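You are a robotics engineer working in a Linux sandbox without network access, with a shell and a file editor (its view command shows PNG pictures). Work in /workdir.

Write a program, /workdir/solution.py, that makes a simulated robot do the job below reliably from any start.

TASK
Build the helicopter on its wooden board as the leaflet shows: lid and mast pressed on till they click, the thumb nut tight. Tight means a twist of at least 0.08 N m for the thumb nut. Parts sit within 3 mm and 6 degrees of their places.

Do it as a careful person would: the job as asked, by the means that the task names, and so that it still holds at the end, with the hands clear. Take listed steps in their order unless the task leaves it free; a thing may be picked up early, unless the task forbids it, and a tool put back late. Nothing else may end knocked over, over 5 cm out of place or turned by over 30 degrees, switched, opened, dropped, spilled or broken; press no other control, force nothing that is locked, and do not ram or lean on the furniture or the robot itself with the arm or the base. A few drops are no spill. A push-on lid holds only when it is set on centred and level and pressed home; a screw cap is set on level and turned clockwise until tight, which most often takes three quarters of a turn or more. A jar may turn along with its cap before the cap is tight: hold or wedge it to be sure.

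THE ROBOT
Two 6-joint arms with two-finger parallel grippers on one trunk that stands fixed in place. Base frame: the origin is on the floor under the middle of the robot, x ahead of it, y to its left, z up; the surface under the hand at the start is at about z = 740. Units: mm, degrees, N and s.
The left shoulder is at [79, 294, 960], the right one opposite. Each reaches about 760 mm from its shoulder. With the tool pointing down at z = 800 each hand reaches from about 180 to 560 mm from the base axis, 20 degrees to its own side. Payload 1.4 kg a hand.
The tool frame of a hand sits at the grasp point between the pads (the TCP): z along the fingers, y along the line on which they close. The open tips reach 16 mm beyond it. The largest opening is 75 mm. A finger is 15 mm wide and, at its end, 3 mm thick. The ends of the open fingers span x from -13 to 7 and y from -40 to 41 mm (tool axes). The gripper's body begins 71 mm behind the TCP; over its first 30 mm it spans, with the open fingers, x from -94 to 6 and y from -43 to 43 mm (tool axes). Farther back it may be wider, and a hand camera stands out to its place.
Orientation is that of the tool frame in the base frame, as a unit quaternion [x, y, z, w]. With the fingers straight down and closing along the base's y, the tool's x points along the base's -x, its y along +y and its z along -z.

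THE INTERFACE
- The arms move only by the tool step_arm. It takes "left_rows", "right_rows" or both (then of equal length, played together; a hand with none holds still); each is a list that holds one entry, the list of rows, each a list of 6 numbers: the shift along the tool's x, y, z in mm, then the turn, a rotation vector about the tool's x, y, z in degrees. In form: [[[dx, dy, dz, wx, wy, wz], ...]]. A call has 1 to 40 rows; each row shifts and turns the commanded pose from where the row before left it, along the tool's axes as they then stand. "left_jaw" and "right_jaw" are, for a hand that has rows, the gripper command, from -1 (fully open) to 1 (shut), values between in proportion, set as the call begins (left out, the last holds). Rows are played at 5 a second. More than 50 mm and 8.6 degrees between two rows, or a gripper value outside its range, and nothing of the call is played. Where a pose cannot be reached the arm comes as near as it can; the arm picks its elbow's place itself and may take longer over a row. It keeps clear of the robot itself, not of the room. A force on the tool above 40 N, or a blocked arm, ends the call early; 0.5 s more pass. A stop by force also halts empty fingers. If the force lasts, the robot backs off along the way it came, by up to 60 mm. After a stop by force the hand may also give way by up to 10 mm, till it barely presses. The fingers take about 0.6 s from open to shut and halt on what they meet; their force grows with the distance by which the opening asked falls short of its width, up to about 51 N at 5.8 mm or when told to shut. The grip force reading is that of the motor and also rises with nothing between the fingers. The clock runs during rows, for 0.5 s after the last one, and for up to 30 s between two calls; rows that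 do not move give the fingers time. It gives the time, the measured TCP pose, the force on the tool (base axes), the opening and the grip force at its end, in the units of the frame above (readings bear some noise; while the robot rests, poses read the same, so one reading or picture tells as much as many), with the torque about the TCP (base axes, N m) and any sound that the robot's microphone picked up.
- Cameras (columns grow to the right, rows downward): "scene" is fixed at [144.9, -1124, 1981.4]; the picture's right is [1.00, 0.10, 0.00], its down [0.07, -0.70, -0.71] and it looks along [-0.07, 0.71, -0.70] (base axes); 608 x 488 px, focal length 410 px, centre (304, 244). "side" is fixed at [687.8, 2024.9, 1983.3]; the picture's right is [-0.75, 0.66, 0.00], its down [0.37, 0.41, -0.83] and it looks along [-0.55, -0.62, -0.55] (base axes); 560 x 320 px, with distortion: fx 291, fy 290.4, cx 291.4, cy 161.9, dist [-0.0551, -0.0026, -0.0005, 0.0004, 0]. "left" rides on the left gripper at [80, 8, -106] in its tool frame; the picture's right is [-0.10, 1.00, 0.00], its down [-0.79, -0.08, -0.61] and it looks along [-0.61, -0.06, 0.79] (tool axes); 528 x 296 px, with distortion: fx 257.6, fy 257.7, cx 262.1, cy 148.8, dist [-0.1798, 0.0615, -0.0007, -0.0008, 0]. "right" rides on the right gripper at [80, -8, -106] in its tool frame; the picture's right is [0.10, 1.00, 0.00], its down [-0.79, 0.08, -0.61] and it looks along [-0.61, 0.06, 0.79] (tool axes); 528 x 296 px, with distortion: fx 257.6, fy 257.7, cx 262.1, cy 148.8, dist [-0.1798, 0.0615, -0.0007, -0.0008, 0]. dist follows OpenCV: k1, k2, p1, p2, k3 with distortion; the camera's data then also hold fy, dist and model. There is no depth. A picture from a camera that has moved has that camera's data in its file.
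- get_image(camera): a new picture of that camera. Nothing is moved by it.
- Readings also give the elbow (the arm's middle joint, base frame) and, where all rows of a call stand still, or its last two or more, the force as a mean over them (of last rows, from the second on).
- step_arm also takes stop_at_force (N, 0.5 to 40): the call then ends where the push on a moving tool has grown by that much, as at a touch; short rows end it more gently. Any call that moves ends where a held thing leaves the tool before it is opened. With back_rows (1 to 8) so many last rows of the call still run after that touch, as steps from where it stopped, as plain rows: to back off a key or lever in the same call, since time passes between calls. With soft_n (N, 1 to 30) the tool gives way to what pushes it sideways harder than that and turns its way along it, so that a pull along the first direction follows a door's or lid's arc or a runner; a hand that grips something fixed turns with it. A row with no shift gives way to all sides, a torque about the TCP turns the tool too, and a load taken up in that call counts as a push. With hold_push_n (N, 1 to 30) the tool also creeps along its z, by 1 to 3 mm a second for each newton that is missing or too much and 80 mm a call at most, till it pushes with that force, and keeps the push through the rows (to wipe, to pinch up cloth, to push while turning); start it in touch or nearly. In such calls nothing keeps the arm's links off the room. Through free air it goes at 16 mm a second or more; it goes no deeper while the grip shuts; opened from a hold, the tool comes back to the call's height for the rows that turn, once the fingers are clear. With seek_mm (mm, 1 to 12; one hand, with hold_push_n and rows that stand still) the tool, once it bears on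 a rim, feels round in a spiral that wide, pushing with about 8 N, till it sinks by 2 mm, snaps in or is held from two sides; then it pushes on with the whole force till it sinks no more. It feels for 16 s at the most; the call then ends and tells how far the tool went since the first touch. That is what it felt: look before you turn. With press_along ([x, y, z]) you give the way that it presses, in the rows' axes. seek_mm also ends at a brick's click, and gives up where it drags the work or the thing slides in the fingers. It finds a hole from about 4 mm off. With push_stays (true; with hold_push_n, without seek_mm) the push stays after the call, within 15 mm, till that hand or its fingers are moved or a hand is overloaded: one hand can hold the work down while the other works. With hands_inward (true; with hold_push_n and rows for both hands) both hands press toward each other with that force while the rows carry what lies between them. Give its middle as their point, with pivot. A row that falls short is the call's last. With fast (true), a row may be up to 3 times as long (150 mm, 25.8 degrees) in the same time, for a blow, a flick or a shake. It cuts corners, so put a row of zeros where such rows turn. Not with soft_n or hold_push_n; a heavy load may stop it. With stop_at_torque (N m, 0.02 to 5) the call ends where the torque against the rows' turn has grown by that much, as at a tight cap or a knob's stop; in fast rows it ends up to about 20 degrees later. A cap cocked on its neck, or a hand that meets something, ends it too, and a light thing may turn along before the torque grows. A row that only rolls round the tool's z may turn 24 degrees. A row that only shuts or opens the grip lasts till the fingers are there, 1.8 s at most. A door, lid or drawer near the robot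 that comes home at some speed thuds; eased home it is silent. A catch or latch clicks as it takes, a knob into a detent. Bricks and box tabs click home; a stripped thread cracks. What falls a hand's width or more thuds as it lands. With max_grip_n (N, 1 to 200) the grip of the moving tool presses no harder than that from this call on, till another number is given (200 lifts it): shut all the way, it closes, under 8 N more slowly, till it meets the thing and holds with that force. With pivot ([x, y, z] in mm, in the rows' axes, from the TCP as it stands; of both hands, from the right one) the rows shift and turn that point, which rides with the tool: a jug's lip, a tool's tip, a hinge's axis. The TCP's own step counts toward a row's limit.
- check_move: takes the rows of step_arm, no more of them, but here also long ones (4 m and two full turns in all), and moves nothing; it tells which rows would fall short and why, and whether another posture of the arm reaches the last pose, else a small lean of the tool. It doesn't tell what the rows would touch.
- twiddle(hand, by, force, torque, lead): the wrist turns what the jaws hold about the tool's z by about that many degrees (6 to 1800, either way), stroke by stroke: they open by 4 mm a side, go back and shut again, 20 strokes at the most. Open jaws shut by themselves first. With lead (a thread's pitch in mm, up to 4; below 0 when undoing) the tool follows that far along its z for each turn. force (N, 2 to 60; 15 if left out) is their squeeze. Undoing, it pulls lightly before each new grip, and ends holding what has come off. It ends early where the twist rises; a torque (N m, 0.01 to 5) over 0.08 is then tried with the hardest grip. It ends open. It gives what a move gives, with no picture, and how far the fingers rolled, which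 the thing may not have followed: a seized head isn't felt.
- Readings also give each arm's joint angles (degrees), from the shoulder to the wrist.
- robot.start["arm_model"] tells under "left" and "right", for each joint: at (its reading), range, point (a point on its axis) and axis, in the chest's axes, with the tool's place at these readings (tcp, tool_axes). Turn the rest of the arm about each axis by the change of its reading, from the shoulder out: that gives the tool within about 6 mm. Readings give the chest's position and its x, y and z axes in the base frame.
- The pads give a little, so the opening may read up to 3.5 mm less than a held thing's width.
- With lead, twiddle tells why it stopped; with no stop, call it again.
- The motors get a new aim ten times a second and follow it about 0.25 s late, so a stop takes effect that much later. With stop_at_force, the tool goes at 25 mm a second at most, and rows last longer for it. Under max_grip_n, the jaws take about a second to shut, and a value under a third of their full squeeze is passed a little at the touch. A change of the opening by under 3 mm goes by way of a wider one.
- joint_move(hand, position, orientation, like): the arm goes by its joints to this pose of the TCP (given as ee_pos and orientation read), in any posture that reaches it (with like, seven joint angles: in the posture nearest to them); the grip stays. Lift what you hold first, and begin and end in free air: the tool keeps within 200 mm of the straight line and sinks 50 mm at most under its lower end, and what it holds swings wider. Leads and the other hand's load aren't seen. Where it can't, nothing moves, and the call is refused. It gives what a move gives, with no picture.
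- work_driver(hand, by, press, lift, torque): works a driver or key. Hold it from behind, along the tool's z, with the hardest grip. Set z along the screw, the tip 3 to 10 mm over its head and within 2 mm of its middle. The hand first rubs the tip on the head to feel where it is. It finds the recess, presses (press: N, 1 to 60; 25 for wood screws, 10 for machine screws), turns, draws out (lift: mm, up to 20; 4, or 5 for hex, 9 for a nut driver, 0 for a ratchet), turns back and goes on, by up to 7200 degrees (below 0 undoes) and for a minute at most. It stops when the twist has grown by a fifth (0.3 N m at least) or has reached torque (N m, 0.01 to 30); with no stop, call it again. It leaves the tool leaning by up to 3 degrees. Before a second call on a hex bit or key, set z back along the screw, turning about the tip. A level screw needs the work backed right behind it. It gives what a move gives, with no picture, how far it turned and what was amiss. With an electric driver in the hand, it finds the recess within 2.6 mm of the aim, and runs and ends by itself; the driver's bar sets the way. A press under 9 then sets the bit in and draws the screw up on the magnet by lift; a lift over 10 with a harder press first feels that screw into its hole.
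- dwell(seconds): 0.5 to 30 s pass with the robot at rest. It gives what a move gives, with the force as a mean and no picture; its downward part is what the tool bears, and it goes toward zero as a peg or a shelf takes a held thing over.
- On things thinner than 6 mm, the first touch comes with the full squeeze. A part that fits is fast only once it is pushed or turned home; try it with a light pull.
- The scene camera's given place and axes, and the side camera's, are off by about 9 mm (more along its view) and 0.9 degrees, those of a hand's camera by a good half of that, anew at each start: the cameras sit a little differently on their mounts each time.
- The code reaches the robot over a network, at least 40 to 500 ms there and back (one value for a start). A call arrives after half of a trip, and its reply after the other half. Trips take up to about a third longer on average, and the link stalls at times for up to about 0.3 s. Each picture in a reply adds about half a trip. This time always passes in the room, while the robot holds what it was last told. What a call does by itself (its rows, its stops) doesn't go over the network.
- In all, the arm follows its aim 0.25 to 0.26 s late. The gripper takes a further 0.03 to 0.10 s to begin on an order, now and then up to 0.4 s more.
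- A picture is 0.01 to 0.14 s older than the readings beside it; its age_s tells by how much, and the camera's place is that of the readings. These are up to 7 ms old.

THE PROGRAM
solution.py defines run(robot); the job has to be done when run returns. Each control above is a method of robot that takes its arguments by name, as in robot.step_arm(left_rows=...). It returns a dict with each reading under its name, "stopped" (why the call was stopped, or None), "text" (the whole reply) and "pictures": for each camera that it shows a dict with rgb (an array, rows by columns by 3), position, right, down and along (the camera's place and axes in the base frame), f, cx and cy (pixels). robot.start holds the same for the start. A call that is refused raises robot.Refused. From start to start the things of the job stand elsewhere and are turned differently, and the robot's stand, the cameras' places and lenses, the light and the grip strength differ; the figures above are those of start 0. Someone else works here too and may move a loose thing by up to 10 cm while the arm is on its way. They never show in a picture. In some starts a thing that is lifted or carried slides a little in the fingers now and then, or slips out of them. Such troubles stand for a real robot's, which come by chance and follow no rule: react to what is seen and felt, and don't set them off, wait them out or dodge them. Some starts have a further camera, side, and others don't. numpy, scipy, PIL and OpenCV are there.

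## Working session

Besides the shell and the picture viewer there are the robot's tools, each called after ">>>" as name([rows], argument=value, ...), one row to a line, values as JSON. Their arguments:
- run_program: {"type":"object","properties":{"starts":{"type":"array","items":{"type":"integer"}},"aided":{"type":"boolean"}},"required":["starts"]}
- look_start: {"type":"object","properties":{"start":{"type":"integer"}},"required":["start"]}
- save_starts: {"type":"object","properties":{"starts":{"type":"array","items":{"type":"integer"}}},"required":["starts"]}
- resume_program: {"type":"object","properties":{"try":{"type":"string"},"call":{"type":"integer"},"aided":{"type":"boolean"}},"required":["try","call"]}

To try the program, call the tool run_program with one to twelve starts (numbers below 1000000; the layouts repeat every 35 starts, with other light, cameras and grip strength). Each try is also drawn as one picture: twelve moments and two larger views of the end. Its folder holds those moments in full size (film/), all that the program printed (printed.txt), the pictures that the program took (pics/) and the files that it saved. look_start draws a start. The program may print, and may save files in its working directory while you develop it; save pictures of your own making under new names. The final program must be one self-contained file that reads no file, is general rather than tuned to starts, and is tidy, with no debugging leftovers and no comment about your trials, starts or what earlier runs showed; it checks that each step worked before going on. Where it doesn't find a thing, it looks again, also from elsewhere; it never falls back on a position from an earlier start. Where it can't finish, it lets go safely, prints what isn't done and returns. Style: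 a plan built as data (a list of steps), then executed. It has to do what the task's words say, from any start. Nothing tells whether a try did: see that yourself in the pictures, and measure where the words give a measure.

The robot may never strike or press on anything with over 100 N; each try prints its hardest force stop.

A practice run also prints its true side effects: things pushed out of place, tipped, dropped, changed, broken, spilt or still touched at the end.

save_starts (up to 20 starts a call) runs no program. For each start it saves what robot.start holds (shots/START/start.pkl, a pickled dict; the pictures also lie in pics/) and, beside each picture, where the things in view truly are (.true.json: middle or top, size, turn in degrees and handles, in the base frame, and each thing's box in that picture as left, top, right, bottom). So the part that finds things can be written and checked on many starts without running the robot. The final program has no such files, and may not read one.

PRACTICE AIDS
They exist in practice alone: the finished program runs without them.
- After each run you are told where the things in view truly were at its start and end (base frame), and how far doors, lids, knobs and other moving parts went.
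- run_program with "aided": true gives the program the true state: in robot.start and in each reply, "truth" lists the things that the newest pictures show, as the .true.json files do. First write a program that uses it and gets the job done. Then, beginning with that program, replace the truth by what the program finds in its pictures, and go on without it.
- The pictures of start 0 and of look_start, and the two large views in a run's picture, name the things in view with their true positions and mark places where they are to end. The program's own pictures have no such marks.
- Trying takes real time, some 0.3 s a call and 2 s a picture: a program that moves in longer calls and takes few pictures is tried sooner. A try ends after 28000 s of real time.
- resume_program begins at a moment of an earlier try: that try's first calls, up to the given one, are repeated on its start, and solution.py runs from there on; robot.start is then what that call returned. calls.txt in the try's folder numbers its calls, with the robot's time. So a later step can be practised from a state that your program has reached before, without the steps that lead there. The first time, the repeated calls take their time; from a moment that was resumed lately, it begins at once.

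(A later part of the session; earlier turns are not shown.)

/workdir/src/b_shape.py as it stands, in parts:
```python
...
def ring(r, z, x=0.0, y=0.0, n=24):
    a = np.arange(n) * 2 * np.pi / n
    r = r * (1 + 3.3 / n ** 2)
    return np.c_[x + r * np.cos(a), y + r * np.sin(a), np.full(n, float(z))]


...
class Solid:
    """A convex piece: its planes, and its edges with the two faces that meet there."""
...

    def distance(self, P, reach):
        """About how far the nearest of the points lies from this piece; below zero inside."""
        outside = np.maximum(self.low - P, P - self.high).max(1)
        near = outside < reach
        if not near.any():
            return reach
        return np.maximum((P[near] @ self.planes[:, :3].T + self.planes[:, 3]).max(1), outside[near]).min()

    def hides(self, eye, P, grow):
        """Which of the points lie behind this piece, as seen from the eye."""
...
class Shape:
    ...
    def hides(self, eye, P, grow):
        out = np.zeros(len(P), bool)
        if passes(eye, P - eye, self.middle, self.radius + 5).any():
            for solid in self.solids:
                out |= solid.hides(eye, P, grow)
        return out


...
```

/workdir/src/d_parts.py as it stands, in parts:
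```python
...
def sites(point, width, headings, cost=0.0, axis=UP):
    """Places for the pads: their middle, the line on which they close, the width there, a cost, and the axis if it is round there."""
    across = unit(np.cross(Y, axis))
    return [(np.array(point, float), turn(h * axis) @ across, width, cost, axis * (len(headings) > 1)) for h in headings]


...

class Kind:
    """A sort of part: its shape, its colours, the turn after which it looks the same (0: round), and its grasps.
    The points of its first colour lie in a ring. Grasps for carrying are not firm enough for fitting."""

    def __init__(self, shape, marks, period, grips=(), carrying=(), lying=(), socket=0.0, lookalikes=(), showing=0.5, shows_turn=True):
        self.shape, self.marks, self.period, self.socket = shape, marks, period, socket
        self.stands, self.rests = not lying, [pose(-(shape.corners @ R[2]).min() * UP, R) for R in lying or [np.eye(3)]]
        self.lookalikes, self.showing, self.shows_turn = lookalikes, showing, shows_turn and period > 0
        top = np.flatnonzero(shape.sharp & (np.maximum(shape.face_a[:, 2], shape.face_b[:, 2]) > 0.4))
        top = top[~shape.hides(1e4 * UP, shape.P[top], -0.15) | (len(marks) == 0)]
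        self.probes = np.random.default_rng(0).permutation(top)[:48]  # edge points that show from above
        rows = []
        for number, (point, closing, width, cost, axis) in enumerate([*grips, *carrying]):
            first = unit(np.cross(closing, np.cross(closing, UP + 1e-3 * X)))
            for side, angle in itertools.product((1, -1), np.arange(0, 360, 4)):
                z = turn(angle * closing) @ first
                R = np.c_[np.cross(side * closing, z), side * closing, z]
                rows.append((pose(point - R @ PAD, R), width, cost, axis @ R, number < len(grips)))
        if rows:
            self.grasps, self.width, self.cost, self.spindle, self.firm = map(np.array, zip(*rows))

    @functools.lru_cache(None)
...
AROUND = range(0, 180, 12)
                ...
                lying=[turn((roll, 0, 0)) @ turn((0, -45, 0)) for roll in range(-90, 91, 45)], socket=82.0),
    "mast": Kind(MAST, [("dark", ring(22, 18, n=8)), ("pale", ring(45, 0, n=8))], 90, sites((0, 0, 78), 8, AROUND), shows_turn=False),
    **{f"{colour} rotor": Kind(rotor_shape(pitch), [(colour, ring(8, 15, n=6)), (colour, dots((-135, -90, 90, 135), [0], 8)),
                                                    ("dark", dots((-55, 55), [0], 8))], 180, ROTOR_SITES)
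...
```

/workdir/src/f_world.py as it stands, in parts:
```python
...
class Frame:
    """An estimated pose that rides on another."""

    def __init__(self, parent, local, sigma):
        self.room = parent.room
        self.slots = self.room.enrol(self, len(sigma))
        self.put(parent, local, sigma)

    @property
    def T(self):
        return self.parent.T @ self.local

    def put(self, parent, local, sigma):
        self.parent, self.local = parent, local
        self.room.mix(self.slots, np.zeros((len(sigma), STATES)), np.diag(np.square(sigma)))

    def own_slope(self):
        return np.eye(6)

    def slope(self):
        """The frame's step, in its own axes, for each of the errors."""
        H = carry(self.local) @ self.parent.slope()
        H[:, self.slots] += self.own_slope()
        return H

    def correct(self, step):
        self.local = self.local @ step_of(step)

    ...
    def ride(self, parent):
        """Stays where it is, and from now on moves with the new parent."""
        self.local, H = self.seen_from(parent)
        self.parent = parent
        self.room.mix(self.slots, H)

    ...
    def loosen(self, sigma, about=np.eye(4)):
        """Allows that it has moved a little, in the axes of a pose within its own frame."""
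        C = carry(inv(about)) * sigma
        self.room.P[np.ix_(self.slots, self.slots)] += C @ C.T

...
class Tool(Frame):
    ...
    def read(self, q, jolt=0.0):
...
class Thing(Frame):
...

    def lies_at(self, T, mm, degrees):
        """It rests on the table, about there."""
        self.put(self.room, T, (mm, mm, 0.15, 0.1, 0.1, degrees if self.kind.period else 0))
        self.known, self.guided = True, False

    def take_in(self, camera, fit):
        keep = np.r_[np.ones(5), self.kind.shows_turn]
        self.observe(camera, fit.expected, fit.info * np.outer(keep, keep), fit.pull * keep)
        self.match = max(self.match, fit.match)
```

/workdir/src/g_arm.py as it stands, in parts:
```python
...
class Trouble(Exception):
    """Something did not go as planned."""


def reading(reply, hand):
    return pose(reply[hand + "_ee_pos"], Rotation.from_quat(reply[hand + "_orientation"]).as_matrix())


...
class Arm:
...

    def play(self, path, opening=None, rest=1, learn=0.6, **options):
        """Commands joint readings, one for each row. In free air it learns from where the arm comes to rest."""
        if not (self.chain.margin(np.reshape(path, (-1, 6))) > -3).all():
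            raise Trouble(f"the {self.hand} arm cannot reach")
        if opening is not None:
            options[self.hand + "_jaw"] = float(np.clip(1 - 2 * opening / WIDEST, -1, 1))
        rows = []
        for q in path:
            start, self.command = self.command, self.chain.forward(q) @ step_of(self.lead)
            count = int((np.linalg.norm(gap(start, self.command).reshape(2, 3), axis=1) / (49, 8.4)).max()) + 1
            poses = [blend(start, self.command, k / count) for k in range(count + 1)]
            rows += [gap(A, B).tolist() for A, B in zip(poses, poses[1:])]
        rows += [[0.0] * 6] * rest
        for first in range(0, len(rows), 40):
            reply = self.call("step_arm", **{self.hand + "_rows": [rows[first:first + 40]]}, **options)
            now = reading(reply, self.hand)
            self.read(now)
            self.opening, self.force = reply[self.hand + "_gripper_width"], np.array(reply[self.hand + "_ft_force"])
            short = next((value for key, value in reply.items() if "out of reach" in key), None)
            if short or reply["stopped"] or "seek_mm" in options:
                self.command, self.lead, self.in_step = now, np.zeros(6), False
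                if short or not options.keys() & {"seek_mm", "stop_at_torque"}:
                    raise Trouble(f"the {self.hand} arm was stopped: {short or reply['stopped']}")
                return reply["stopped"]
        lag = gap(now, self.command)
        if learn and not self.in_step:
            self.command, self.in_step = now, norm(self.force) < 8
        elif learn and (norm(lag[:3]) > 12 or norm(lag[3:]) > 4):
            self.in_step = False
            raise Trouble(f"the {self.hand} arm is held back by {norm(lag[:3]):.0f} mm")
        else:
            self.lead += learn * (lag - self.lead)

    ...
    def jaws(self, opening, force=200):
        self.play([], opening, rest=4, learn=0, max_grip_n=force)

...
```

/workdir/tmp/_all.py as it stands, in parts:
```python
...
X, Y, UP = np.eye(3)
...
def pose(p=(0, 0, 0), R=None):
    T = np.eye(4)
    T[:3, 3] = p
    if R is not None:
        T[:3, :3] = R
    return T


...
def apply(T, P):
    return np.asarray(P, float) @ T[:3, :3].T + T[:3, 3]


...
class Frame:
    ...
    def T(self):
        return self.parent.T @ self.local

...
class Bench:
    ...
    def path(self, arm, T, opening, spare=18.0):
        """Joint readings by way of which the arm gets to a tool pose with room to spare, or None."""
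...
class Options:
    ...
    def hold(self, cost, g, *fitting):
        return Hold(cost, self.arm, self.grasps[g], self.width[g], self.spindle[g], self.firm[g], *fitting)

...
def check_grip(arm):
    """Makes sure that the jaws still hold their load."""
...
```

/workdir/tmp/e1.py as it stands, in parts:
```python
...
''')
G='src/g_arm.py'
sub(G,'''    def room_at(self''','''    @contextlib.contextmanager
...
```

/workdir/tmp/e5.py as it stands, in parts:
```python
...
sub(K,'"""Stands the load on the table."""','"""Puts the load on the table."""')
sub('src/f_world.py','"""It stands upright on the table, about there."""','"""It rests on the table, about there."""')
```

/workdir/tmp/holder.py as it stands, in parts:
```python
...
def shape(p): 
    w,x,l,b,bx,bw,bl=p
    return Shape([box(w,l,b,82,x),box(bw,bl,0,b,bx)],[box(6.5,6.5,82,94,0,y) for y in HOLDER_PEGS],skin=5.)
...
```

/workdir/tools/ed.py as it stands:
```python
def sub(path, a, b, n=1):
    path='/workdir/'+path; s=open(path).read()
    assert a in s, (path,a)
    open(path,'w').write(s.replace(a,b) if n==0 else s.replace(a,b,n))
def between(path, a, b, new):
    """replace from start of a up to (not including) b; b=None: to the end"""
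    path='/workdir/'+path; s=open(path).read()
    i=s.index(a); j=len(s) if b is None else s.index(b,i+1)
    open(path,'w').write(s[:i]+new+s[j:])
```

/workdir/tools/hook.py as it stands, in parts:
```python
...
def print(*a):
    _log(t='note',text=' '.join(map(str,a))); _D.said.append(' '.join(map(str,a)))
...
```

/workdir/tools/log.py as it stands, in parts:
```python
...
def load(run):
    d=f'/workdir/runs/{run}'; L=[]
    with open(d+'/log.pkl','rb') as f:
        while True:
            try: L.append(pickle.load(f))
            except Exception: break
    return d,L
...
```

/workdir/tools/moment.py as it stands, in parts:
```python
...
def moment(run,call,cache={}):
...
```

```bash
cd /workdir && cat src/e_kin.py tools/hook.py tools/fake.py tools/moment.py tools/state.py tools/ed.py tools/build.py; ls; cat tmp/t119.py
```

```text
# ---------------------------------------------------------------- kinematics

JOINTS = [0, 1, 3, 4, 5, 6]
SQUARE = np.array([0.0, 0.0, 90.0, 90.0, 90.0, 0.0])
STIFFNESS = np.array([400.0, 360.0, 500.0, 17.0, 17.0, 17.0])  # N m per radian
BEAM = Shape([], [box(266, 900, 792, 858, 32)])
TRUNK = Shape([], [BEAM.corners, drum(45, 850, 1500, n=8), *(drum(58, 850, 1000, 60, y, n=10) for y in (300, -300))], skin=12.0)


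class Chain:
    """An arm's joints as the readings tell them."""

    def __init__(self, start, hand):
        model = start["arm_model"][hand]
        chest = pose(start["chest position"], np.array(start["chest axes"]).T)
        self.zero = np.array(model["at"])[JOINTS]
        self.low, self.high = np.array(model["range"])[JOINTS].T
        self.low[2] = 14.0  # the arm is straight here
        self.point = apply(chest, np.array(model["point"])[JOINTS])
        self.axis = unit(np.array(model["axis"])[JOINTS] @ chest[:3, :3].T)
        self.tool = chest @ pose(model["tcp"], Rotation.from_matrix(np.array(model["tool_axes"]).T).as_matrix())
        self.tool, (self.point, self.axis) = self.forward(SQUARE), self.joints(SQUARE)
        self.zero = SQUARE
        self.wrist = np.r_[self.point[5, :2], self.point[4, 2]]
        self.wrist_in_tool = apply(inv(self.tool), self.wrist)
        shoulder, elbow, pitch, yaw = self.point[1:5]
        self.links = [Shape([], [np.vstack([ball(*b) for b in balls])], skin=25.0) for balls in (
            ((42, shoulder), (42, elbow)),
            ((42, elbow), (38, elbow + (60, 0, 45)), (52, pitch)),
            ((52, pitch), (47, yaw + 10 * X), (42, self.wrist - 8 * UP)))]

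    def moves(self, q):
        """How each link has moved from where it is at the zero angles."""
        out = [np.eye(4)]
        for point, axis, angle in zip(self.point, self.axis, q - self.zero):
            R = turn(axis * angle)
            out.append(out[-1] @ pose(point - R @ point, R))
        return np.array(out[1:])

    def forward(self, q):
        return self.moves(q)[-1] @ self.tool

    def joints(self, q):
        M = self.moves(q)
        return np.einsum("nij,nj->ni", M[:, :3, :3], self.point) + M[:, :3, 3], np.einsum("nij,nj->ni", M[:, :3, :3], self.axis)

    def jacobian(self, q):
        """The tool's step, in its own axes, for a degree of each joint."""
        T, (points, axes) = self.forward(q), self.joints(q)
        return np.c_[np.radians(np.cross(axes, T[:3, 3] - points)) @ T[:3, :3], axes @ T[:3, :3]].T

    def torques(self, q, point, force):
        """What a force at a point does to each joint, in N m."""
        points, axes = self.joints(q)
        return (np.cross(point - points, force) * axes).sum(1) / 1000

    def weight(self, q):
        """The torque of the arm's own weight on each joint."""
        P, A = self.joints(q)
        places = np.array([P[0], (P[1] + P[2]) / 2, (P[2] + P[3]) / 2, P[4], P[5], apply(self.forward(q), (-43, 0, -90))])
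        masses = np.triu(np.ones((6, 6))) * (0, 1.2, 1.0, 0.4, 0.4, 0.7)
        return (np.cross(masses @ places - masses.sum(1)[:, None] * P, -9.81 * UP) * A).sum(1) / 1000

    def inverse(self, T):
        """Joint angles, elbow up, for a tool pose or a stack of them; not a number where the arm is too short."""
        P, A = self.point, self.axis
        x, y, z = np.moveaxis(T[..., :3, :3] @ self.wrist_in_tool + T[..., :3, 3] - P[0], -1, 0)
        swing = np.arctan2(y, x)
        R = T[..., :3, :3] @ self.tool[:3, :3].T
        cos, sin = np.cos(swing)[..., None], np.sin(swing)[..., None]
        out, across = cos * R[..., 0, :] + sin * R[..., 1, :], cos * R[..., 1, :] - sin * R[..., 0, :]
        side, roll = np.arcsin(np.clip(-across[..., 2], -1, 1)), np.arctan2(across[..., 0], across[..., 1])
        pitch = np.arctan2(out[..., 2], R[..., 2, 2])
        upper, fore, hand = (v[2] + 1j * v[0] for v in (P[2] - P[1], P[3] - P[2], self.wrist - P[3]))
        span = z + P[0, 2] - P[1, 2] + 1j * (np.hypot(x, y) + P[0, 0] - P[1, 0]) - hand * np.exp(1j * pitch)
        a, b, c = abs(upper), abs(fore), np.abs(span)
        with np.errstate(invalid="ignore"):
            shoulder = np.angle(span / upper) - np.arccos((a * a + c * c - b * b) / (2 * a * c))
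            elbow = np.arccos((c * c - a * a - b * b) / (2 * a * b)) - np.angle(fore / upper)
        turns = [swing * A[0, 2], shoulder, elbow, pitch - shoulder - elbow, side * A[4, 0], roll * A[5, 2]]
        return SQUARE + wrap(np.degrees(np.stack(turns, -1)))

    def margin(self, q):
        """Degrees left to the nearest end of a joint's travel, or to where the arm's posture would flip."""
        low, high = np.maximum(self.low, (-100, -50, 0, -180, 15, -180)), np.minimum(self.high, (100, 180, 180, 180, 165, 180))
        return np.nan_to_num(np.minimum(q - low, high - q).min(-1), nan=-90)


# ================= development hook =================
import pickle, os, time
_NAMES={'fuselage':'fuselage','flight cell':'cell','landing leg':'leg','red rotor':'red rotor','blue rotor':'blue rotor','mast spacer':'spacer','solar panel':'panel','fuselage lid':'lid','rotor mast':'mast','thumb nut':'nut','leg holder':'holder','build board':'board'}
class _D: said=[]; done=[]; calls=0; pics=0; truth=[]; f=None; bench=None; clock=0; start=None
def tilt_of(T): return np.degrees(np.arccos(np.clip(T[2, 2], -1, 1)))
def _log(**k):
    pickle.dump(dict(k,call=_D.calls,clock=_D.clock),_D.f); _D.f.flush()
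class _Robot:
    def __init__(s,r,start): s.r=r; s.start=start; s.Refused=r.Refused
    def __getattr__(s,n):
        def call(**k):
            if _D.calls-_D.calls0>CAP: raise SystemExit('cap')
            out=getattr(s.r,n)(**k); _D.calls+=1
            if 'truth' in out: _D.truth=out['truth']
            _D.clock=out.get('clock',_D.clock)
            if n=='get_image': _D.pics+=1; _log(t='image',n=_D.pics,hand=k['camera'],truth=out.get('truth'),p={a:b for a,b in out['pictures'][k['camera']].items() if a!='rgb'})
            else: _log(t='call',name=n,k=k,r={a:b for a,b in out.items() if a not in('pictures','truth')},aims={a.hand:a.command for a in _D.bench.arms} if _D.bench else None)
            return out
        return call
def _snap(b): return dict(things=[(t.name,t.T,t in b.placed(),t.built) for t in b.things],arms=[(a.tool.T,a.camera.T,a.opening,a.q,a.tool.errors.copy()) for a in b.arms])
_Fit=Fit
class Fit(_Fit):
    def __init__(s,view,shape,expected,doubt,*a,**k):
        _Fit.__init__(s,view,shape,expected,doubt,*a,**k); s.exp=expected; s.sigma=np.sqrt(np.abs(np.diag(doubt))); _D.fit=s
_fit=Bench.fit
def _fit2(b,arm,thing,*a,**k):
    out=_fit(b,arm,thing,*a,**k); f=_D.fit
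    if f.seen: _log(t='fit',hand=arm.hand,i=b.things.index(thing),name=thing.name,ok=out,match=f.match,seen=f.seen,surprise=getattr(f,'surprise',0),step=gap(f.exp,f.T),sigma=f.sigma,rel=inv(arm.view.T)@f.T,n=arm.shot)
    return out
Bench.fit=_fit2
_picture=Arm.picture
def _picture2(a):
    v=_picture(a); a.shot=_D.pics; return v
Arm.picture=_picture2
_study=Bench.study
def _study2(b,arm,*w):
    out=_study(b,arm,*w); _log(t='look',hand=arm.hand,n=arm.shot,wanted=[b.things.index(t) for t in w],out=out,**_snap(b)); return out
Bench.study=_study2
def _true(t):
    n=_NAMES.get(t['name']); T=flat(*t['centre'][:2],TABLE,t['yaw'])
    return n,T@{'leg':flat(-43.5,0,0),'board':flat(0,0,0,90),'holder':flat(0,-3.7,0,-90)}.get(n,np.eye(4))
def _save(b,k):
    fr=b.room.frames
    pickle.dump(dict(P=b.room.P,frames=[(fr.index(f.parent) if f.parent is not b.room else -1,f.local,{n:getattr(f,n) for n in('errors','q','known','built','match','oriented','relays','guided','fittings','setbacks') if hasattr(f,n)}) for f in fr],
        arms=[((a.command,a.lead),a.opening,b.things.index(a.load) if a.load else None,a.hold and tuple(a.hold._replace(arm=None))) for a in b.arms],foot=b.spread,sounds=dict(b.sounds),calls=_D.calls,step=k,clock=_D.clock,
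        start={n:v for n,v in _D.start.items() if n!='truth'},extra={n:v for n,v in vars(b).items() if n.startswith('memo')}),open(f'state{k}.pkl','wb'))
def _restore(b,s):
    fr=b.room.frames; b.room.P=s['P']; b.spread=s['foot']; b.sounds.update(s.get('sounds',{'snap':2})); vars(b).update(s['extra'])
    for f,(p,local,d) in zip(fr,s['frames']): f.parent=fr[p] if p>=0 else b.room; f.local=local; vars(f).update(d)
    for a,(aim,o,l,w) in zip(b.arms,s['arms']): (a.command,a.lead),a.opening,a.load,a.hold=aim,o,None if l is None else b.things[l],None if l is None else Hold(*w)._replace(arm=a)
_next_move=next_move
def next_move(b,thing,*a):
    t=time.process_time(); hold,place,after=_next_move(b,thing,*a)
    if hold is None: _log(t='note',text=f"drag {thing.name} from {thing.T[:2,3].round()}"); return hold,place,after
    _log(t='note',text=f"plan {thing.name} {hold.arm.hand} cost {hold.cost:.1f} drop {hold.drop} tilt {180-tilt_of(thing.T@hold.grasp):.0f} pad {apply(hold.grasp,PAD).round()} relay {None if place is None else place[:3,3].round()} cpu {time.process_time()-t:.0f}")
    return hold,place,after
_print=print
def print(*a):
    _log(t='note',text=' '.join(map(str,a))); _D.said.append(' '.join(map(str,a)))
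_miss=Fitting.miss
def _miss2(s):
    m=_miss(s)
    if getattr(s,'_last',None)!=(_D.calls): _log(t='miss',m=m); s._last=_D.calls
    return m
Fitting.miss=_miss2
_slook=Screwing.look
def _slook2(s):
    h=_slook(s); _log(t='nut',h=h,lean=s.lean,span=np.ptp(s.headings),hand=s.arm.hand); return h
Screwing.look=_slook2
_carry_out=carry_out; _survey=survey; _run=run
def carry_out(b,action,step):
    k=([i for i,x in enumerate(ASSEMBLY) if x is step]+[15])[0]
    if action is _survey: return _carry_out(b,survey,step)
    if action is lay_out: return bool(RESUME) or _carry_out(b,action,step)
    if k<_D.first: return True
    _save(b,k)
    if k>=LAST: return False
    ok=_carry_out(b,action,step); print(k,step.part,'ok' if ok else 'FAILED',f't={_D.clock:.0f} pics={_D.pics} cpu={time.process_time():.0f}'); _D.done.append(k if ok else -k)
    return ok
def survey(b,step):
    _D.bench=b
    if _D.state: _restore(b,_D.state)
    else:
        _survey(b,step); print('surveyed',_D.calls,f'cpu {time.process_time():.0f}',*[f'{t.name[:4]} {t.match:.2f}' for t in b.things if t.kind.marks]); _log(t='survey',**_snap(b))
    return True
_accept=accept
def accept(b,arm,name,T,fit):
    _accept(b,arm,name,T,fit); _log(t='accept',name=name,T=T,match=fit.match,n=arm.shot)
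def run(robot):
    _D.f=open('log.pkl','wb'); _D.state=pickle.load(open(RESUME,'rb')) if RESUME else None
    _D.first=_D.state['step'] if RESUME else 0; _D.calls0=_D.calls=_D.state['calls'] if RESUME else 0
    _D.start=_D.state['start'] if RESUME else robot.start; _D.truth=robot.start.get('truth',[])
    pickle.dump({'start':{n:v for n,v in _D.start.items() if n!='truth'}},open('start.pkl','wb'))
    try: _run(_Robot(robot,_D.start))
    except SystemExit: print('CAP reached')
    _print(f"last step {_D.done[-1:]} calls {_D.calls} pics {_D.pics} t {_D.clock:.0f} cpu {time.process_time():.0f} troubles {sum('Trouble' in s for s in _D.said)} held {sum('held up' in s for s in _D.said)} {dict(_D.bench.sounds)} | {_D.said[-1]}")
"""Kinematic dry run of the planner on the saved layouts."""
import sys; sys.path.insert(0,'/workdir/tools')
import dev
from dev import *
LAY=pickle.load(open('/workdir/tmp/lay.pkl','rb'))
class Fake:
    class Refused(Exception): pass
    def __init__(s,st):
        s.start=st; s.T={h:reading(st,h) for h in('left','right')}; s.w={h:75. for h in s.T}; s.calls=0; s.rows=0; s.pics=0; s.hold={}
    def step_arm(s,**k):
        s.calls+=1; r={'stopped':None,'heard':'snap'}
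        for h in s.T:
            for row in k.get(h+'_rows',[[]])[0]:
                assert norm(row[:3])<=50 and norm(row[3:])<=8.6,row
                s.T[h]=s.T[h]@step_of(np.array(row)); s.rows+=1
            if h+'_jaw' in k: s.w[h]=max((1-k[h+'_jaw'])*37.5,s.hold.get(h,0) if k[h+'_jaw']>0.99 else 0)
            r.update({h+'_ee_pos':s.T[h][:3,3],h+'_orientation':Rotation.from_matrix(s.T[h][:3,:3]).as_quat(),h+'_gripper_width':s.w[h],h+'_ft_force':[0,0,0]})
        return r
def look(self,arm,*w):
    arm.robot.pics+=1
    for t in w: t.match=1
    return [True]*len(w)
def find(b,t): t.match=1
dev.find=find
dev.Bench.look=look
dev.Arm.picture=lambda a:None
dev.notice_slide=lambda *a:None
dev.Bench.study=look
_take=dev.take
def take(bench,hold,thing):
    hold.arm.robot.hold[hold.arm.hand]=hold.width; _take(bench,hold,thing)
dev.take=take
_df=dev.drag_for
def df(b,t):
    t0=time.time(); arm,hold,sh=_df(b,t); o=50; T=t.T@hold; arm.robot.hold[arm.hand]=19
    print(f"<{arm.hand} lean {180-tilt_of(T):.0f} ydip {T[2,1]:.2f} yaw {yaw_of(hold@inv(pose(R=DOWN))):.0f} pull {sh[-1][:2].round()} pad {apply(hold,PAD).round()} margin {arm.chain.margin(arm.tool.roughly_for(T)):.0f} room {arm.room_at(T,o,b.fixtures(t)):.0f} {time.time()-t0:.0f}s>",end=' ',flush=True); return arm,hold,sh
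dev.drag_for=df
LASTT=[None]
_nm=dev.next_move
def nm(bench,thing,step,goal,coming=()):
    LASTT[0]=thing; t=time.time(); hold,place,after=_nm(bench,thing,step,goal,coming)
    if hold is None: print('DRAG',thing.name,thing.T[:2,3].round(),end=' ',flush=True); return hold,place,after
    if coming and place is None: return hold,place,after
    held=bench.holding(thing) is hold.arm
    tilt=180-tilt_of(thing.T@hold.grasp) if not bench.holding(thing) else 180-tilt_of(goal@hold.grasp)
    if not held or place is not None:
        print(f"{hold.arm.hand[0].upper()}{hold.cost:.1f}t{tilt:.0f}"+(f"d{hold.drop}" if hold.drop else '')+(f"@{apply(hold.grasp,PAD)[2]:.0f}" if thing.name=='leg' or 'rotor' in thing.name else '')+('>relay' if place is not None else '')+(f"[{time.time()-t:.0f}s]" if time.time()-t>5 else ''),end=' ',flush=True)
    return hold,place,after
dev.next_move=nm
_path=dev.Bench.path
def why(b,arm,T,opening):
    q=arm.tool.readings_for(T); load=[(arm.load.shape,T@arm.load.local)] if arm.load else []
    mine=dict(zip(['jaws','hous','upper','fore','wrist','load'],gripper(T,opening)+arm.links(q)+load))
    obs=dict(zip([t.name+str(i) for i,t in enumerate(b.resting())],b.fixtures())); obs.update(zip(['ojaws','ohous','oupper','ofore','owrist','oload'],b.other(arm).bodies())); obs['trunk']=(TRUNK,np.eye(4))
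    return [f'{i}-{j} {c:.0f}' for i,x in mine.items() for j,y in obs.items() if (j!='trunk' or i not in('upper','fore')) and (c:=clearance([x],[y]))<10],f'margin {arm.chain.margin(q):.0f}'
def path(b,arm,T,opening,spare=18.):
    p=_path(b,arm,T,opening,spare)
    if p is None and spare<18: print('\n   nopath',arm.hand,arm.tool.T[:3,3].round(),why(b,arm,arm.tool.T,opening),'->',T[:3,3].round(),why(b,arm,T,opening))
    return p
dev.Bench.path=path
def setup(s):
    r=Fake(start(s)); b=Bench(r)
    for n,T in LAY[s]:
        if n=='leg': continue
        t=next(t for t in b.things if t.name==n and not t.known); t.lies_at(T,1,1); t.match=1
    y=b.board.T[1,3]+30; P=np.vstack([apply(t.T,t.shape.corners) for t in b.resting()])
    b.leaflet.lies_at(flat(P[np.abs(P[:,1]-y)<230,0].max()+25,y,TABLE),0,0)
    LF={4:(754,88,0),12:(746,-240,4),24:(682,-80,-2)}
    if s in LF: b.leaflet.lies_at(flat(*LF[s][:2],TABLE,LF[s][2]),0,0)
    b.note_spread()
    for a in b.arms: b.park(a)
    return r,b
if __name__=='__main__':
  for s in map(int,sys.argv[1:]):
    t0=time.time(); r,b=setup(s); print(f'\n#{s} board',b.board.T[:2,3],end=' ')
    for action,step in PLAN[1:-1]:
        print('|',step.part[:4] if action is attach else '',end=' ')
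        try:
            for k in range(8):
                if action(b,step): break
            else: raise Trouble('loop')
        except Trouble as e:
            print('FAIL',e,end=' ')
            if action is not attach: continue
            spare=[t for t in b.things if t.name==step.part and not t.built]; t=next((t for t in spare if b.holding(t)),LASTT[0])
            for a in b.arms:
                a.load=None; q=a.tool.readings_for(a.home); a.command=r.T[a.hand]=a.chain.forward(q); a.tool.read(q)
            t.put(next(x for x in b.things if x.name==step.base),step.at,np.zeros(6)+.1); t.built=t.known=True
    try:
        b.park(b.arms[0]); b.park(b.arms[1]); sc=Screwing(b,PLAN[-1][1]); b.travel(sc.arm,backed(sc.tool_at(sc.headings[0],sc.lean),APPROACH),40); print(f'| screw {sc.arm.hand[0]} lean {sc.lean} span {np.ptp(sc.headings)}',end=' ')
    except Trouble as e: print('| screw FAIL',e,end=' ')
    print(f'calls {r.calls} rows {r.rows} pics {r.pics} cpu {time.time()-t0:.0f}')
"""A bench as it stood at a logged look."""
import sys; sys.path.insert(0,'/workdir/tools')
from log import *
class Dummy:
    class Refused(Exception): pass
def moment(run,call,cache={}):
    if run not in cache: cache[run]=load(run)
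    d,L=cache[run]; e=min((e for e in L if e['t']=='look'),key=lambda e:abs(e['call']-call))
    r=Dummy(); r.start=pickle.load(open(d+'/start.pkl','rb'))['start']; b=Bench(r)
    for t,(n,T,placed,built) in zip(b.things,e['things']):
        t.put(b.room,T,(.5,.5,.2,.1,.1,.5)); t.known,t.built,t.match=placed,built,0.7*placed
    for a,(T,C,w,q,err) in zip(b.arms,e['arms']):
        a.tool.errors=err.copy(); a.tool.q=q; a.tool.local=a.tool.model(q); a.tool.parent.put(b.room,T@inv(a.tool.local),np.zeros(6)+.05)
        a.camera.put(a.tool,inv(T)@C,(.5,.5,.5,.1,.1,.1)); a.opening=w
        b.room.P[a.tool.slots]=0; b.room.P[:,a.tool.slots]=0
    arm=b.arms[e['hand']=='right']; arm.view=view_of(d,L,e); b.note_spread()
    return b,arm,e
import sys; sys.path.insert(0,'/workdir/tools')
from fake import *
def restore(run,k):
    s=pickle.load(open(f'/workdir/runs/{run}/state{k}.pkl','rb')); r=Fake(s['start']); b=Bench(r)
    fr=b.room.frames; b.room.P=s['P']; b.spread=s['foot']; b.sounds.update(s['sounds'])
    for f,(p,local,d) in zip(fr,s['frames']): f.parent=fr[p] if p>=0 else b.room; f.local=local; vars(f).update(d)
    for a,(aim,o,l,w) in zip(b.arms,s['arms']):
        a.opening=r.w[a.hand]=o; a.command=r.T[a.hand]=a.chain.forward(a.q)
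    return r,b
def sub(path, a, b, n=1):
    path='/workdir/'+path; s=open(path).read()
    assert a in s, (path,a)
    open(path,'w').write(s.replace(a,b) if n==0 else s.replace(a,b,n))
def between(path, a, b, new):
    """replace from start of a up to (not including) b; b=None: to the end"""
    path='/workdir/'+path; s=open(path).read()
    i=s.index(a); j=len(s) if b is None else s.index(b,i+1)
    open(path,'w').write(s[:i]+new+s[j:])
"""build.py            -> clean solution.py
   build.py dev [LAST=n] [RESUME=path] [TRUTH=1] [extra.py]"""
import sys,glob
src=''.join(open(f).read() for f in sorted(glob.glob('/workdir/src/*.py'))).rstrip()+'\n'
if sys.argv[1:]:
    o=dict(LAST='99',RESUME='',TRUTH='0',CAP='1700'); o.update(a.split('=') for a in sys.argv[2:] if '=' in a)
    src+=f"\n\nLAST={o['LAST']}; RESUME={o['RESUME']!r}; TRUTH={o['TRUTH']}; CAP={o['CAP']}\n"+open('/workdir/tools/hook.py').read()
    for f in sys.argv[2:]:
        if f.endswith('.py'): src+='\n\n'+open(f).read()
open('/workdir/solution.py','w').write(src)
compile(src,'solution.py','exec'); print(len(src.splitlines()),'lines')
old
pics
runs
shots
solution.py
src
start0
tmp
tools
import sys; sys.path.insert(0,'/workdir/tools')
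from state import *
r,b=restore('021_start119',8)
t=b.named('mast')[0]; print(t.T[:3,3], [a.tool.parent.T[:3,3] for a in b.arms], b.board.T[:3,3])
st=ASSEMBLY[8]; goal=b.named('lid')[0].T@st.at
for arm in b.arms:
    o=Options(b,arm,t,st,goal); g=np.argsort(o.taking)[:3000]; g=g[np.isfinite(o.taking[g])]
    rooms=np.array([o.way_room(t.T,k,PICK_SLACK,o.fixtures) for k in g[:600]]); own=np.array([o.own_room(k) for k in g[:600]])
    print(arm.hand,len(g),np.sort(rooms[own==0])[::-1][:5])
    for k in g[:600][np.argsort(-rooms-100*(own==0))[:3]]:
        T=t.T@o.grasps[k]; print('  ',round(180-tilt_of(T)),T[:3,2],T[:3,0],[why(b,arm,backed(T,d),22) for d in (0,45)])
import log
d,L=log.load('021_start119')
for e in L:
    if e['t']=='note' and 'would meet' in e['text']: print(e['call'],e['text'][:260])
for e in L:
    if e['t']=='call' and e['call'] in (96,97,237): r=e['r']; print(e['call'],r['left_ee_pos'],reading(r,'left')[:3,:3].T.round(2).tolist(),r['left_gripper_width'])
```

```bash
cd /workdir && export OMP_NUM_THREADS=1 OPENBLAS_NUM_THREADS=1 && cat tools/log.py | head -40 && cat > tmp/m1.py <<'E'
import sys; sys.path.insert(0,'/workdir/tools')
from moment import *
ims=[]
for run,c in (('021_start129',145),('021_start114',343),('021_start109',116),('021_start109',179)):
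    b,arm,e=moment(run,c); ims.append(arm.view.rgb.astype(np.uint8)); print(run,e['call'],e['hand'],arm.view.T[:3,3].round(),arm.view.T[:3,2].round(2))
im=np.vstack([np.hstack(ims[:2]),np.hstack(ims[2:])])
cv2.imwrite('/workdir/tmp/m1.png',cv2.resize(im[...,::-1],None,fx=1.4,fy=1.4))
E
python tmp/m1.py; for s in 114 129 109; do ls runs/021_start$s | tr '\n' ' '; echo; done
```

```text
import sys; sys.path.insert(0,'/workdir/tools')
from dev import *
def load(run):
    d=f'/workdir/runs/{run}'; L=[]
    with open(d+'/log.pkl','rb') as f:
        while True:
            try: L.append(pickle.load(f))
            except Exception: break
    return d,L
def fm(v,p=1): return ' '.join(f'{x:.{p}f}' for x in v)
def view_of(d,L,look):
    im=[e for e in L if e['t']=='image' and e['n']==look['n']][0]
    fs=sorted(f for f in glob.glob(d+'/pics/*_left.png')+glob.glob(d+'/pics/*_right.png') if not os.path.basename(f).startswith('000'))
    fs.sort(key=lambda f:int(os.path.basename(f).split('_')[0]))
    f=fs[look['n']-1-sum(e['t']=='image' for e in L)+len(fs)]
    return View(dict(im['p'],rgb=cv2.imread(f)[:,:,::-1]),look['arms'][look['hand']=='right'][1])
def draw(d,L,look,crop=None,size=(528,296),only=None,gam=0.7,dot=10):
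    v=view_of(d,L,look); k=int(look['hand']=='right'); a=look['arms']
    order=look['wanted'][::-1]+[i for i in range(len(look['things'])) if i not in look['wanted']]
    if only: order=only
    B=[(KINDS[look['things'][i][0]].shape,look['things'][i][1]) for i in order if look['things'][i][2]]
    scr=[(*g,1.5) for g in gripper(a[k][0],a[k][2])[:1]+gripper(a[1-k][0],a[1-k][2])]
    return overlay(v,B,scr,crop=crop,size=size,gam=gam,dot=dot,pad=25)
def show(run,calls,crop=None,cols=3,size=(528,296),out='/workdir/tmp/m.png',**k):
    d,L=load(run); looks=[e for e in L if e['t']=='look' and e['call'] in calls]
    montage([draw(d,L,e,crop,size,**k) for e in looks],out,cols,1,[f"{e['call']} {e['hand']}" for e in looks])
if __name__=='__main__':
    d,L=load(sys.argv[1]); a,b=int(sys.argv[2]),int(sys.argv[3]); what=sys.argv[4] if len(sys.argv)>4 else 'cfmn'
    ch={h:Chain(pickle.load(open(glob.glob(d+'/state*.pkl')[0],'rb'))['start'],h) for h in('left','right')}
    wanted={(e['n'],i) for e in L if e['t']=='look' for i in e['wanted']}
    for e in L:
        if not a<=e['call']<=b: continue
        if e['t']=='call' and 'c' in what and e['name']=='step_arm':
            h='left' if 'left_rows' in e['k'] else 'right'; r=e['r']; T=reading(r,h)
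            print(e['call'],h[0],len(e['k'][h+'_rows'][0]),'p',fm(T[:3,3]),'lag',fm(T[:3,3]-e['aims'][h][:3,3]),f"{norm(gap(T,e['aims'][h])[3:]):.1f}d",'F',fm(r[h+'_ft_force'],0),'w',r[h+'_gripper_width'],r['stopped'] or '',r.get('heard',''),*[l[:120] for l in r['text'].splitlines() if 'reach' in l])
        if e['t']=='fit' and ('F' in what or 'f' in what and ((e['n'],e['i']) in wanted or e['ok'] is False)):
            print(f"{e['call']}   {e['hand'][0]} {e['name']}{e['i']} {e['ok']} m{e['match']:.2f} n{e['seen']} s{e['surprise']:.0f} step",fm(e['step']),'sig',fm(e['sigma']))
        if e['t']=='miss' and 'm' in what: print('      miss',fm(e['m']))
        if e['t']=='note' and 'n' in what: print(e['call'],'##',e['text'])
021_start129 145 left [ 180.  286. 1043.] [ 0.63 -0.   -0.78]
021_start114 343 left [145.  66. 993.] [ 0.77 -0.21 -0.6 ]
021_start109 116 right [454.  31. 867.] [-0.48  0.77 -0.42]
021_start109 179 right [ 214. -109.  993.] [ 0.81 -0.01 -0.59]
calls.txt film film.png log.pkl pics printed.txt solution.py start.pkl state0.pkl state1.pkl state2.pkl state3.pkl state4.pkl state5.pkl state6.pkl state7.pkl 
calls.txt film film.png log.pkl pics printed.txt solution.py start.pkl state0.pkl state1.pkl state2.pkl 
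calls.txt film film.png log.pkl pics printed.txt solution.py start.pkl state0.pkl 
```

View /workdir/tmp/m1.png

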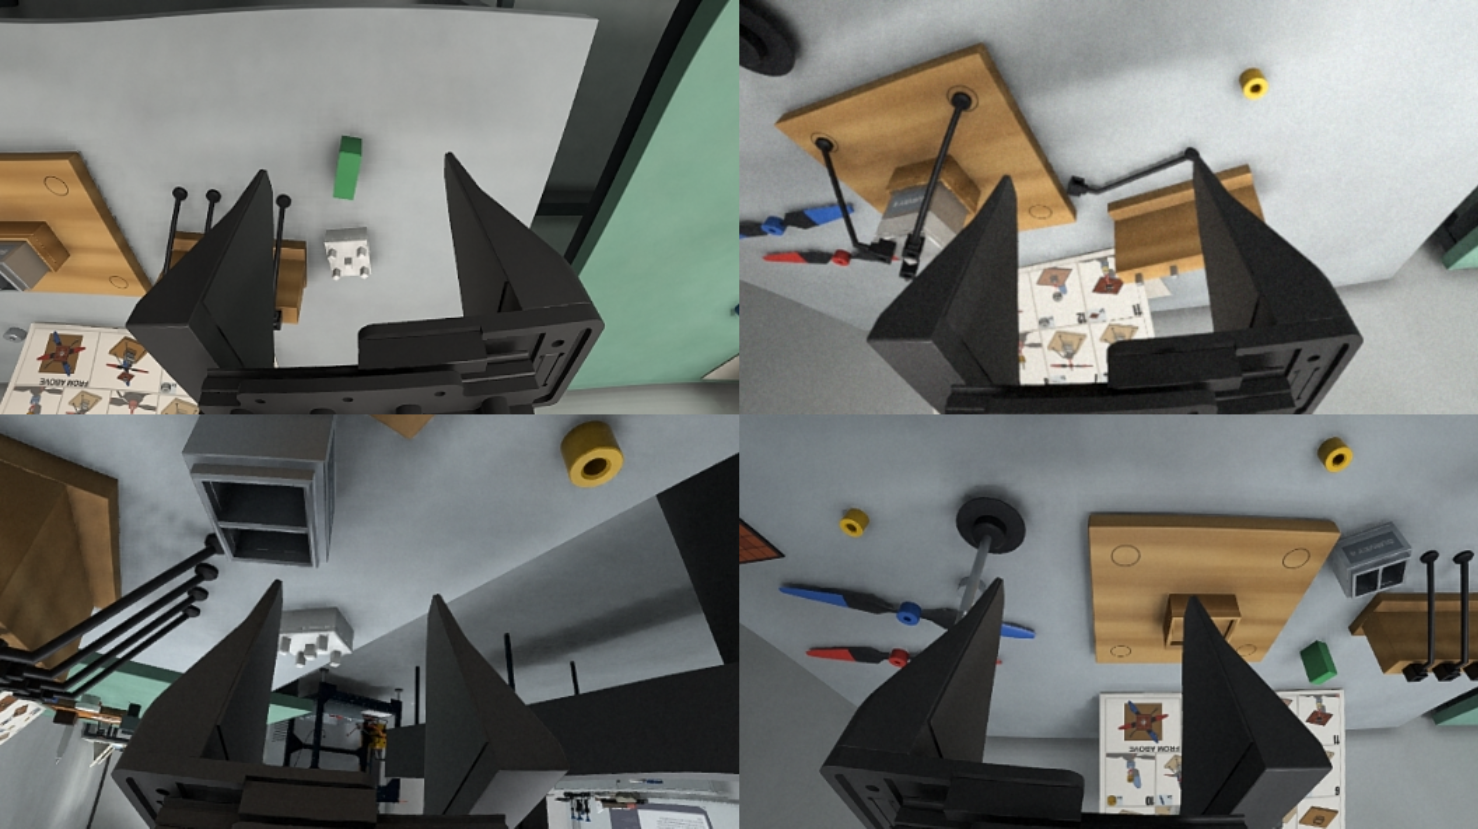

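```bash
cd /workdir && cat > tmp/e22.py <<'E'
import sys; sys.path.insert(0,'/workdir/tools')
from ed import *
# --- shapes
sub('src/b_shape.py','''    def distance(self, P, reach):
        P = P[np.maximum(self.low - P''','''    def moved(self, T):
        other = copy.copy(self)
        other.solids = [Solid(apply(T, s.points)) for s in self.solids]
        other.P, other.corners, other.skin, other.middle = (apply(T, P) for P in (self.P, self.corners, self.skin, self.middle))
        other.tangent, other.face_a, other.face_b = (v @ T[:3, :3].T for v in (self.tangent, self.face_a, self.face_b))
        other.low, other.high = other.corners.min(0), other.corners.max(0)
        return other

    def distance(self, P, reach):
        P = P[np.maximum(self.low - P''')
# --- kinds
between('src/d_parts.py','class Kind:','        rows = []\n        for number','''class Kind:
    """A sort of part: its shape, its colours, the turn after which it looks the same (0: round), and its grasps.
    The points of its first colour lie in a ring. Grasps for carrying are not firm enough for fitting."""

    def __init__(self, shape, marks, period, grips=(), carrying=(), lying=(), socket=0.0, lookalikes=(), showing=0.5, shows_turn=True,
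                 toppled=False):
        self.shape, self.marks, self.period, self.socket = shape, marks, period, socket
        self.stands, self.rests = not lying, [pose(-(shape.corners @ R[2]).min() * UP, R) for R in lying or [np.eye(3)]]
        self.lookalikes, self.showing, self.shows_turn = lookalikes, showing, shows_turn and period > 0
        a, b = shape.face_a[:, 2], shape.face_b[:, 2]
        top = np.flatnonzero(shape.sharp & (np.maximum(a, b) > 0.4) | toppled & (a > 0.01) & (b < 0.01) | toppled & (b > 0.01) & (a < 0.01))
        top = top[~shape.hides(1e4 * UP, shape.P[top], -0.15) | (len(marks) == 0)]
        self.probes = np.random.default_rng(0).permutation(top)[:48]  # edge points that show from above
''')
sub('src/d_parts.py','''90, sites((0, 0, 78), 8, AROUND), shows_turn=False),''','''90, sites((0, 0, 78), 8, AROUND),
                 sites((0, 0, 42), 8, AROUND, 2) + sites((0, 0, 28), 27, AROUND, 2), shows_turn=False),''')
s=open('/workdir/src/d_parts.py').read().rstrip()+'''


# For the parts that can topple: their colour, the turns that lay them down, and whether both their ends are alike.
SIDES = [(90, 0, 0), (0, 90, 0)]
FALLS = {"fuselage": ("grey", SIDES, False), "lid": ("grey", SIDES, False), "cell": ("green", SIDES, True),
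         "leg": ("dark", [(90, 0, 0), (-90, 0, 0), (0, -45, 0)], False), "mast": ("dark", [(0, 103.4, 0), (0, 40, 0)], False),
         "spacer": ("yellow", SIDES[:1], True), "nut": ("grey", SIDES[:1], True)}


@functools.lru_cache(None)
def postures(name, kind):
    """The ways in which a part may lie among other things: each as a kind of its own, and the part's pose in that kind's frame."""
    upright = copy.copy(kind)
    upright.marks = [mark for mark in kind.marks if mark[0] != "pale"]
    found, core = [(upright, np.eye(4))] * kind.stands, kind.shape.solids[0]
    colour, turns, _ = FALLS.get(name, (None, [], False))
    for R in map(turn, turns):
        rest = pose((*-(R @ core.middle)[:2], -(kind.shape.corners @ R[2]).min()), R)
        marks = [(colour, apply(rest, points)) for points in ([core.middle], (core.middle + core.points) / 2)]
        found.append((Kind(kind.shape.moved(rest), marks, 360, toppled=True), rest))
    return found


'''
open('/workdir/src/d_parts.py','w').write(s)
# --- things
between('src/f_world.py','    def lies_at(self','    def take_in','''    @property
    def toppled(self):
        return self.parent is self.room and self.T[2, 2] < 0.9

    def lies_at(self, T, mm, degrees):
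        """It rests on level ground, about there."""
        self.put(self.room, T, np.zeros(6))
        sigma = (mm, mm, 0.5, 1, 1, degrees) if self.toppled else (mm, mm, 0.15, 0.1, 0.1, degrees if self.kind.period else 0)
        self.loosen(sigma, pose(R=T[:3, :3].T))
        self.known, self.guided = True, False

''')
# --- arm
sub('src/g_arm.py','''    """Something did not go as planned."""
''','''    """Something did not go as planned."""


class Slip(Trouble):
    """A load has left the jaws."""
''')
sub('src/g_arm.py','''            if short or reply["stopped"] or "seek_mm" in options:
                self.command, self.lead, self.in_step = now, np.zeros(6), False
                if short or not options.keys() & {"seek_mm", "stop_at_torque"}:
                    raise Trouble(f"the {self.hand} arm was stopped: {short or reply['stopped']}")
                return reply["stopped"]
''','''            halted = short or reply["stopped"] or "seek_mm" in options
            if halted:
                self.command, self.lead, self.in_step = now, np.zeros(6), False
            self.check_grip()
            if short or halted and not options.keys() & {"seek_mm", "stop_at_torque"}:
                raise Trouble(f"the {self.hand} arm was stopped: {short or reply['stopped']}")
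            if halted:
                return reply["stopped"]
''')
sub('src/g_arm.py','''    def play(self, path''','''    def check_grip(self):
        """Makes sure that the jaws still hold their load."""
        if self.load and not -4.5 < self.opening - self.hold.width < 2.5:
            thing, self.load = self.load, None
            thing.ride(thing.room)
            thing.known, thing.guided, thing.match = False, False, 0.0
            raise Slip(f"the {thing.name} is not in the jaws, which stand at {self.opening:.1f} mm")

    def play(self, path''')
E
python tmp/e22.py; grep -n "stopped" runs/021_start114/calls.txt | head -3; python tools/log.py 021_start114 325 342 cn | cut -c1-220;  python tools/log.py 021_start129 132 146 cn | cut -c1-220
```

```text
326 ## 6 leg ok t=592 pics=124 cpu=137
326 ## plan leg left cost 9.2 drop 0 tilt 60 pad [57.  0. 47.] relay [347.  -1. 927.] cpu 1
327 l 17 p 367.5 87.9 815.8 lag -2.9 1.4 1.2 0.7d F 0 -0 -2 w 19.6  
329 l 5 p 394.6 95.3 803.3 lag -2.3 3.5 2.6 0.5d F -0 -0 2 w 19.6  
331 l 3 p 405.0 97.1 796.4 lag -3.0 3.6 2.8 0.7d F -1 -0 2 w 19.6  
332 l 2 p 410.6 96.8 792.5 lag -2.7 3.6 2.4 1.0d F -1 2 1 w 19.6  
333 l 4 p 410.7 96.8 792.7 lag -2.6 3.6 2.6 0.9d F -2 0 2 w 4.8  
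334 l 17 p 413.3 96.5 812.3 lag -2.0 2.2 2.0 0.4d F 1 0 -1 w 4.8  
336 l 5 p 410.5 96.3 826.9 lag -2.6 2.6 0.9 0.3d F 1 0 -2 w 4.8  
338 l 26 p 350.2 14.9 986.2 lag 14.3 4.1 -22.3 10.8d F 1 -1 1 w 0.0 stopped in row 23 (left hand): the held thing left the tool; the commanded pose is now the measured one thud
338 ## Trouble: the left arm was stopped: stopped in row 23 (left hand): the held thing left the tool; the commanded pose is now the measured one.
338 ## plan leg right cost 0.8 drop 3 tilt 55 pad [ 0.  0. 92.] relay None cpu 0
339 r 12 p 361.3 -99.6 1006.2 lag 3.5 -1.3 -4.5 1.9d F -3 0 -0 w 27.6  
339 ## Trouble: the leg is not in the jaws, which stand at 0.0 mm.
340 l 8 p 341.6 111.0 910.6 lag 1.4 0.5 -0.7 0.5d F -1 0 1 w 74.8  
342 l 14 p 253.4 24.0 913.2 lag -2.1 -0.6 -0.3 0.7d F 1 -0 -1 w 74.8  
132 l 3 p 352.7 292.1 790.5 lag 0.1 1.7 0.5 0.6d F 1 -0 1 w 45.6  
133 l 2 p 353.0 288.7 785.6 lag -0.0 1.8 0.5 0.4d F -0 0 1 w 45.6  
134 l 4 p 353.4 287.6 785.6 lag 0.4 0.7 0.5 0.3d F -2 -0 0 w 31.6  
135 l 6 p 352.8 287.4 807.4 lag -0.3 1.3 -2.4 0.3d F 1 1 -2 w 31.6  
136 ## plan cell left cost -1.7 drop 16 tilt 36 pad [-0.  0. 41.] relay None cpu 0
137 r 15 p 295.4 -445.9 1005.9 lag -0.6 -1.0 0.7 0.5d F -1 1 -1 w 26.5  
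138 l 28 p 358.2 289.5 888.8 lag -103.8 404.6 -16.8 2.0d F 0 0 1 w 0.0 stopped in row 7 (left hand): the held thing left the tool; the commanded pose is now the measured one 
138 ## Trouble: the left arm was stopped: stopped in row 7 (left hand): the held thing left the tool; the commanded pose is now the measured one.
138 ## plan cell left cost 2.2 drop 16 tilt 36 pad [ 0. -0. 41.] relay None cpu 0
139 l 22 p 462.7 -114.0 904.7 lag 0.3 0.0 -0.0 0.8d F -3 2 -0 w 0.0  
139 ## Trouble: the cell is not in the jaws, which stand at 0.0 mm.
140 r 21 p 465.5 -312.4 910.0 lag 0.1 -2.9 0.9 0.8d F -4 0 -0 w 75.1  
142 r 28 p 259.2 -105.5 906.8 lag -0.6 -2.2 -2.2 0.5d F 1 1 -0 w 75.1  
144 l 18 p 275.2 286.2 927.8 lag -6.1 -3.7 2.2 0.5d F 2 0 2 w 74.8  
145 ## plan cell right cost 2.2 drop 16 tilt 44 pad [ 0.  0. 41.] relay None cpu 0
146 l 9 p 292.2 457.6 1005.8 lag -5.2 -2.6 2.5 0.7d F -3 -1 -1 w 74.8  
```

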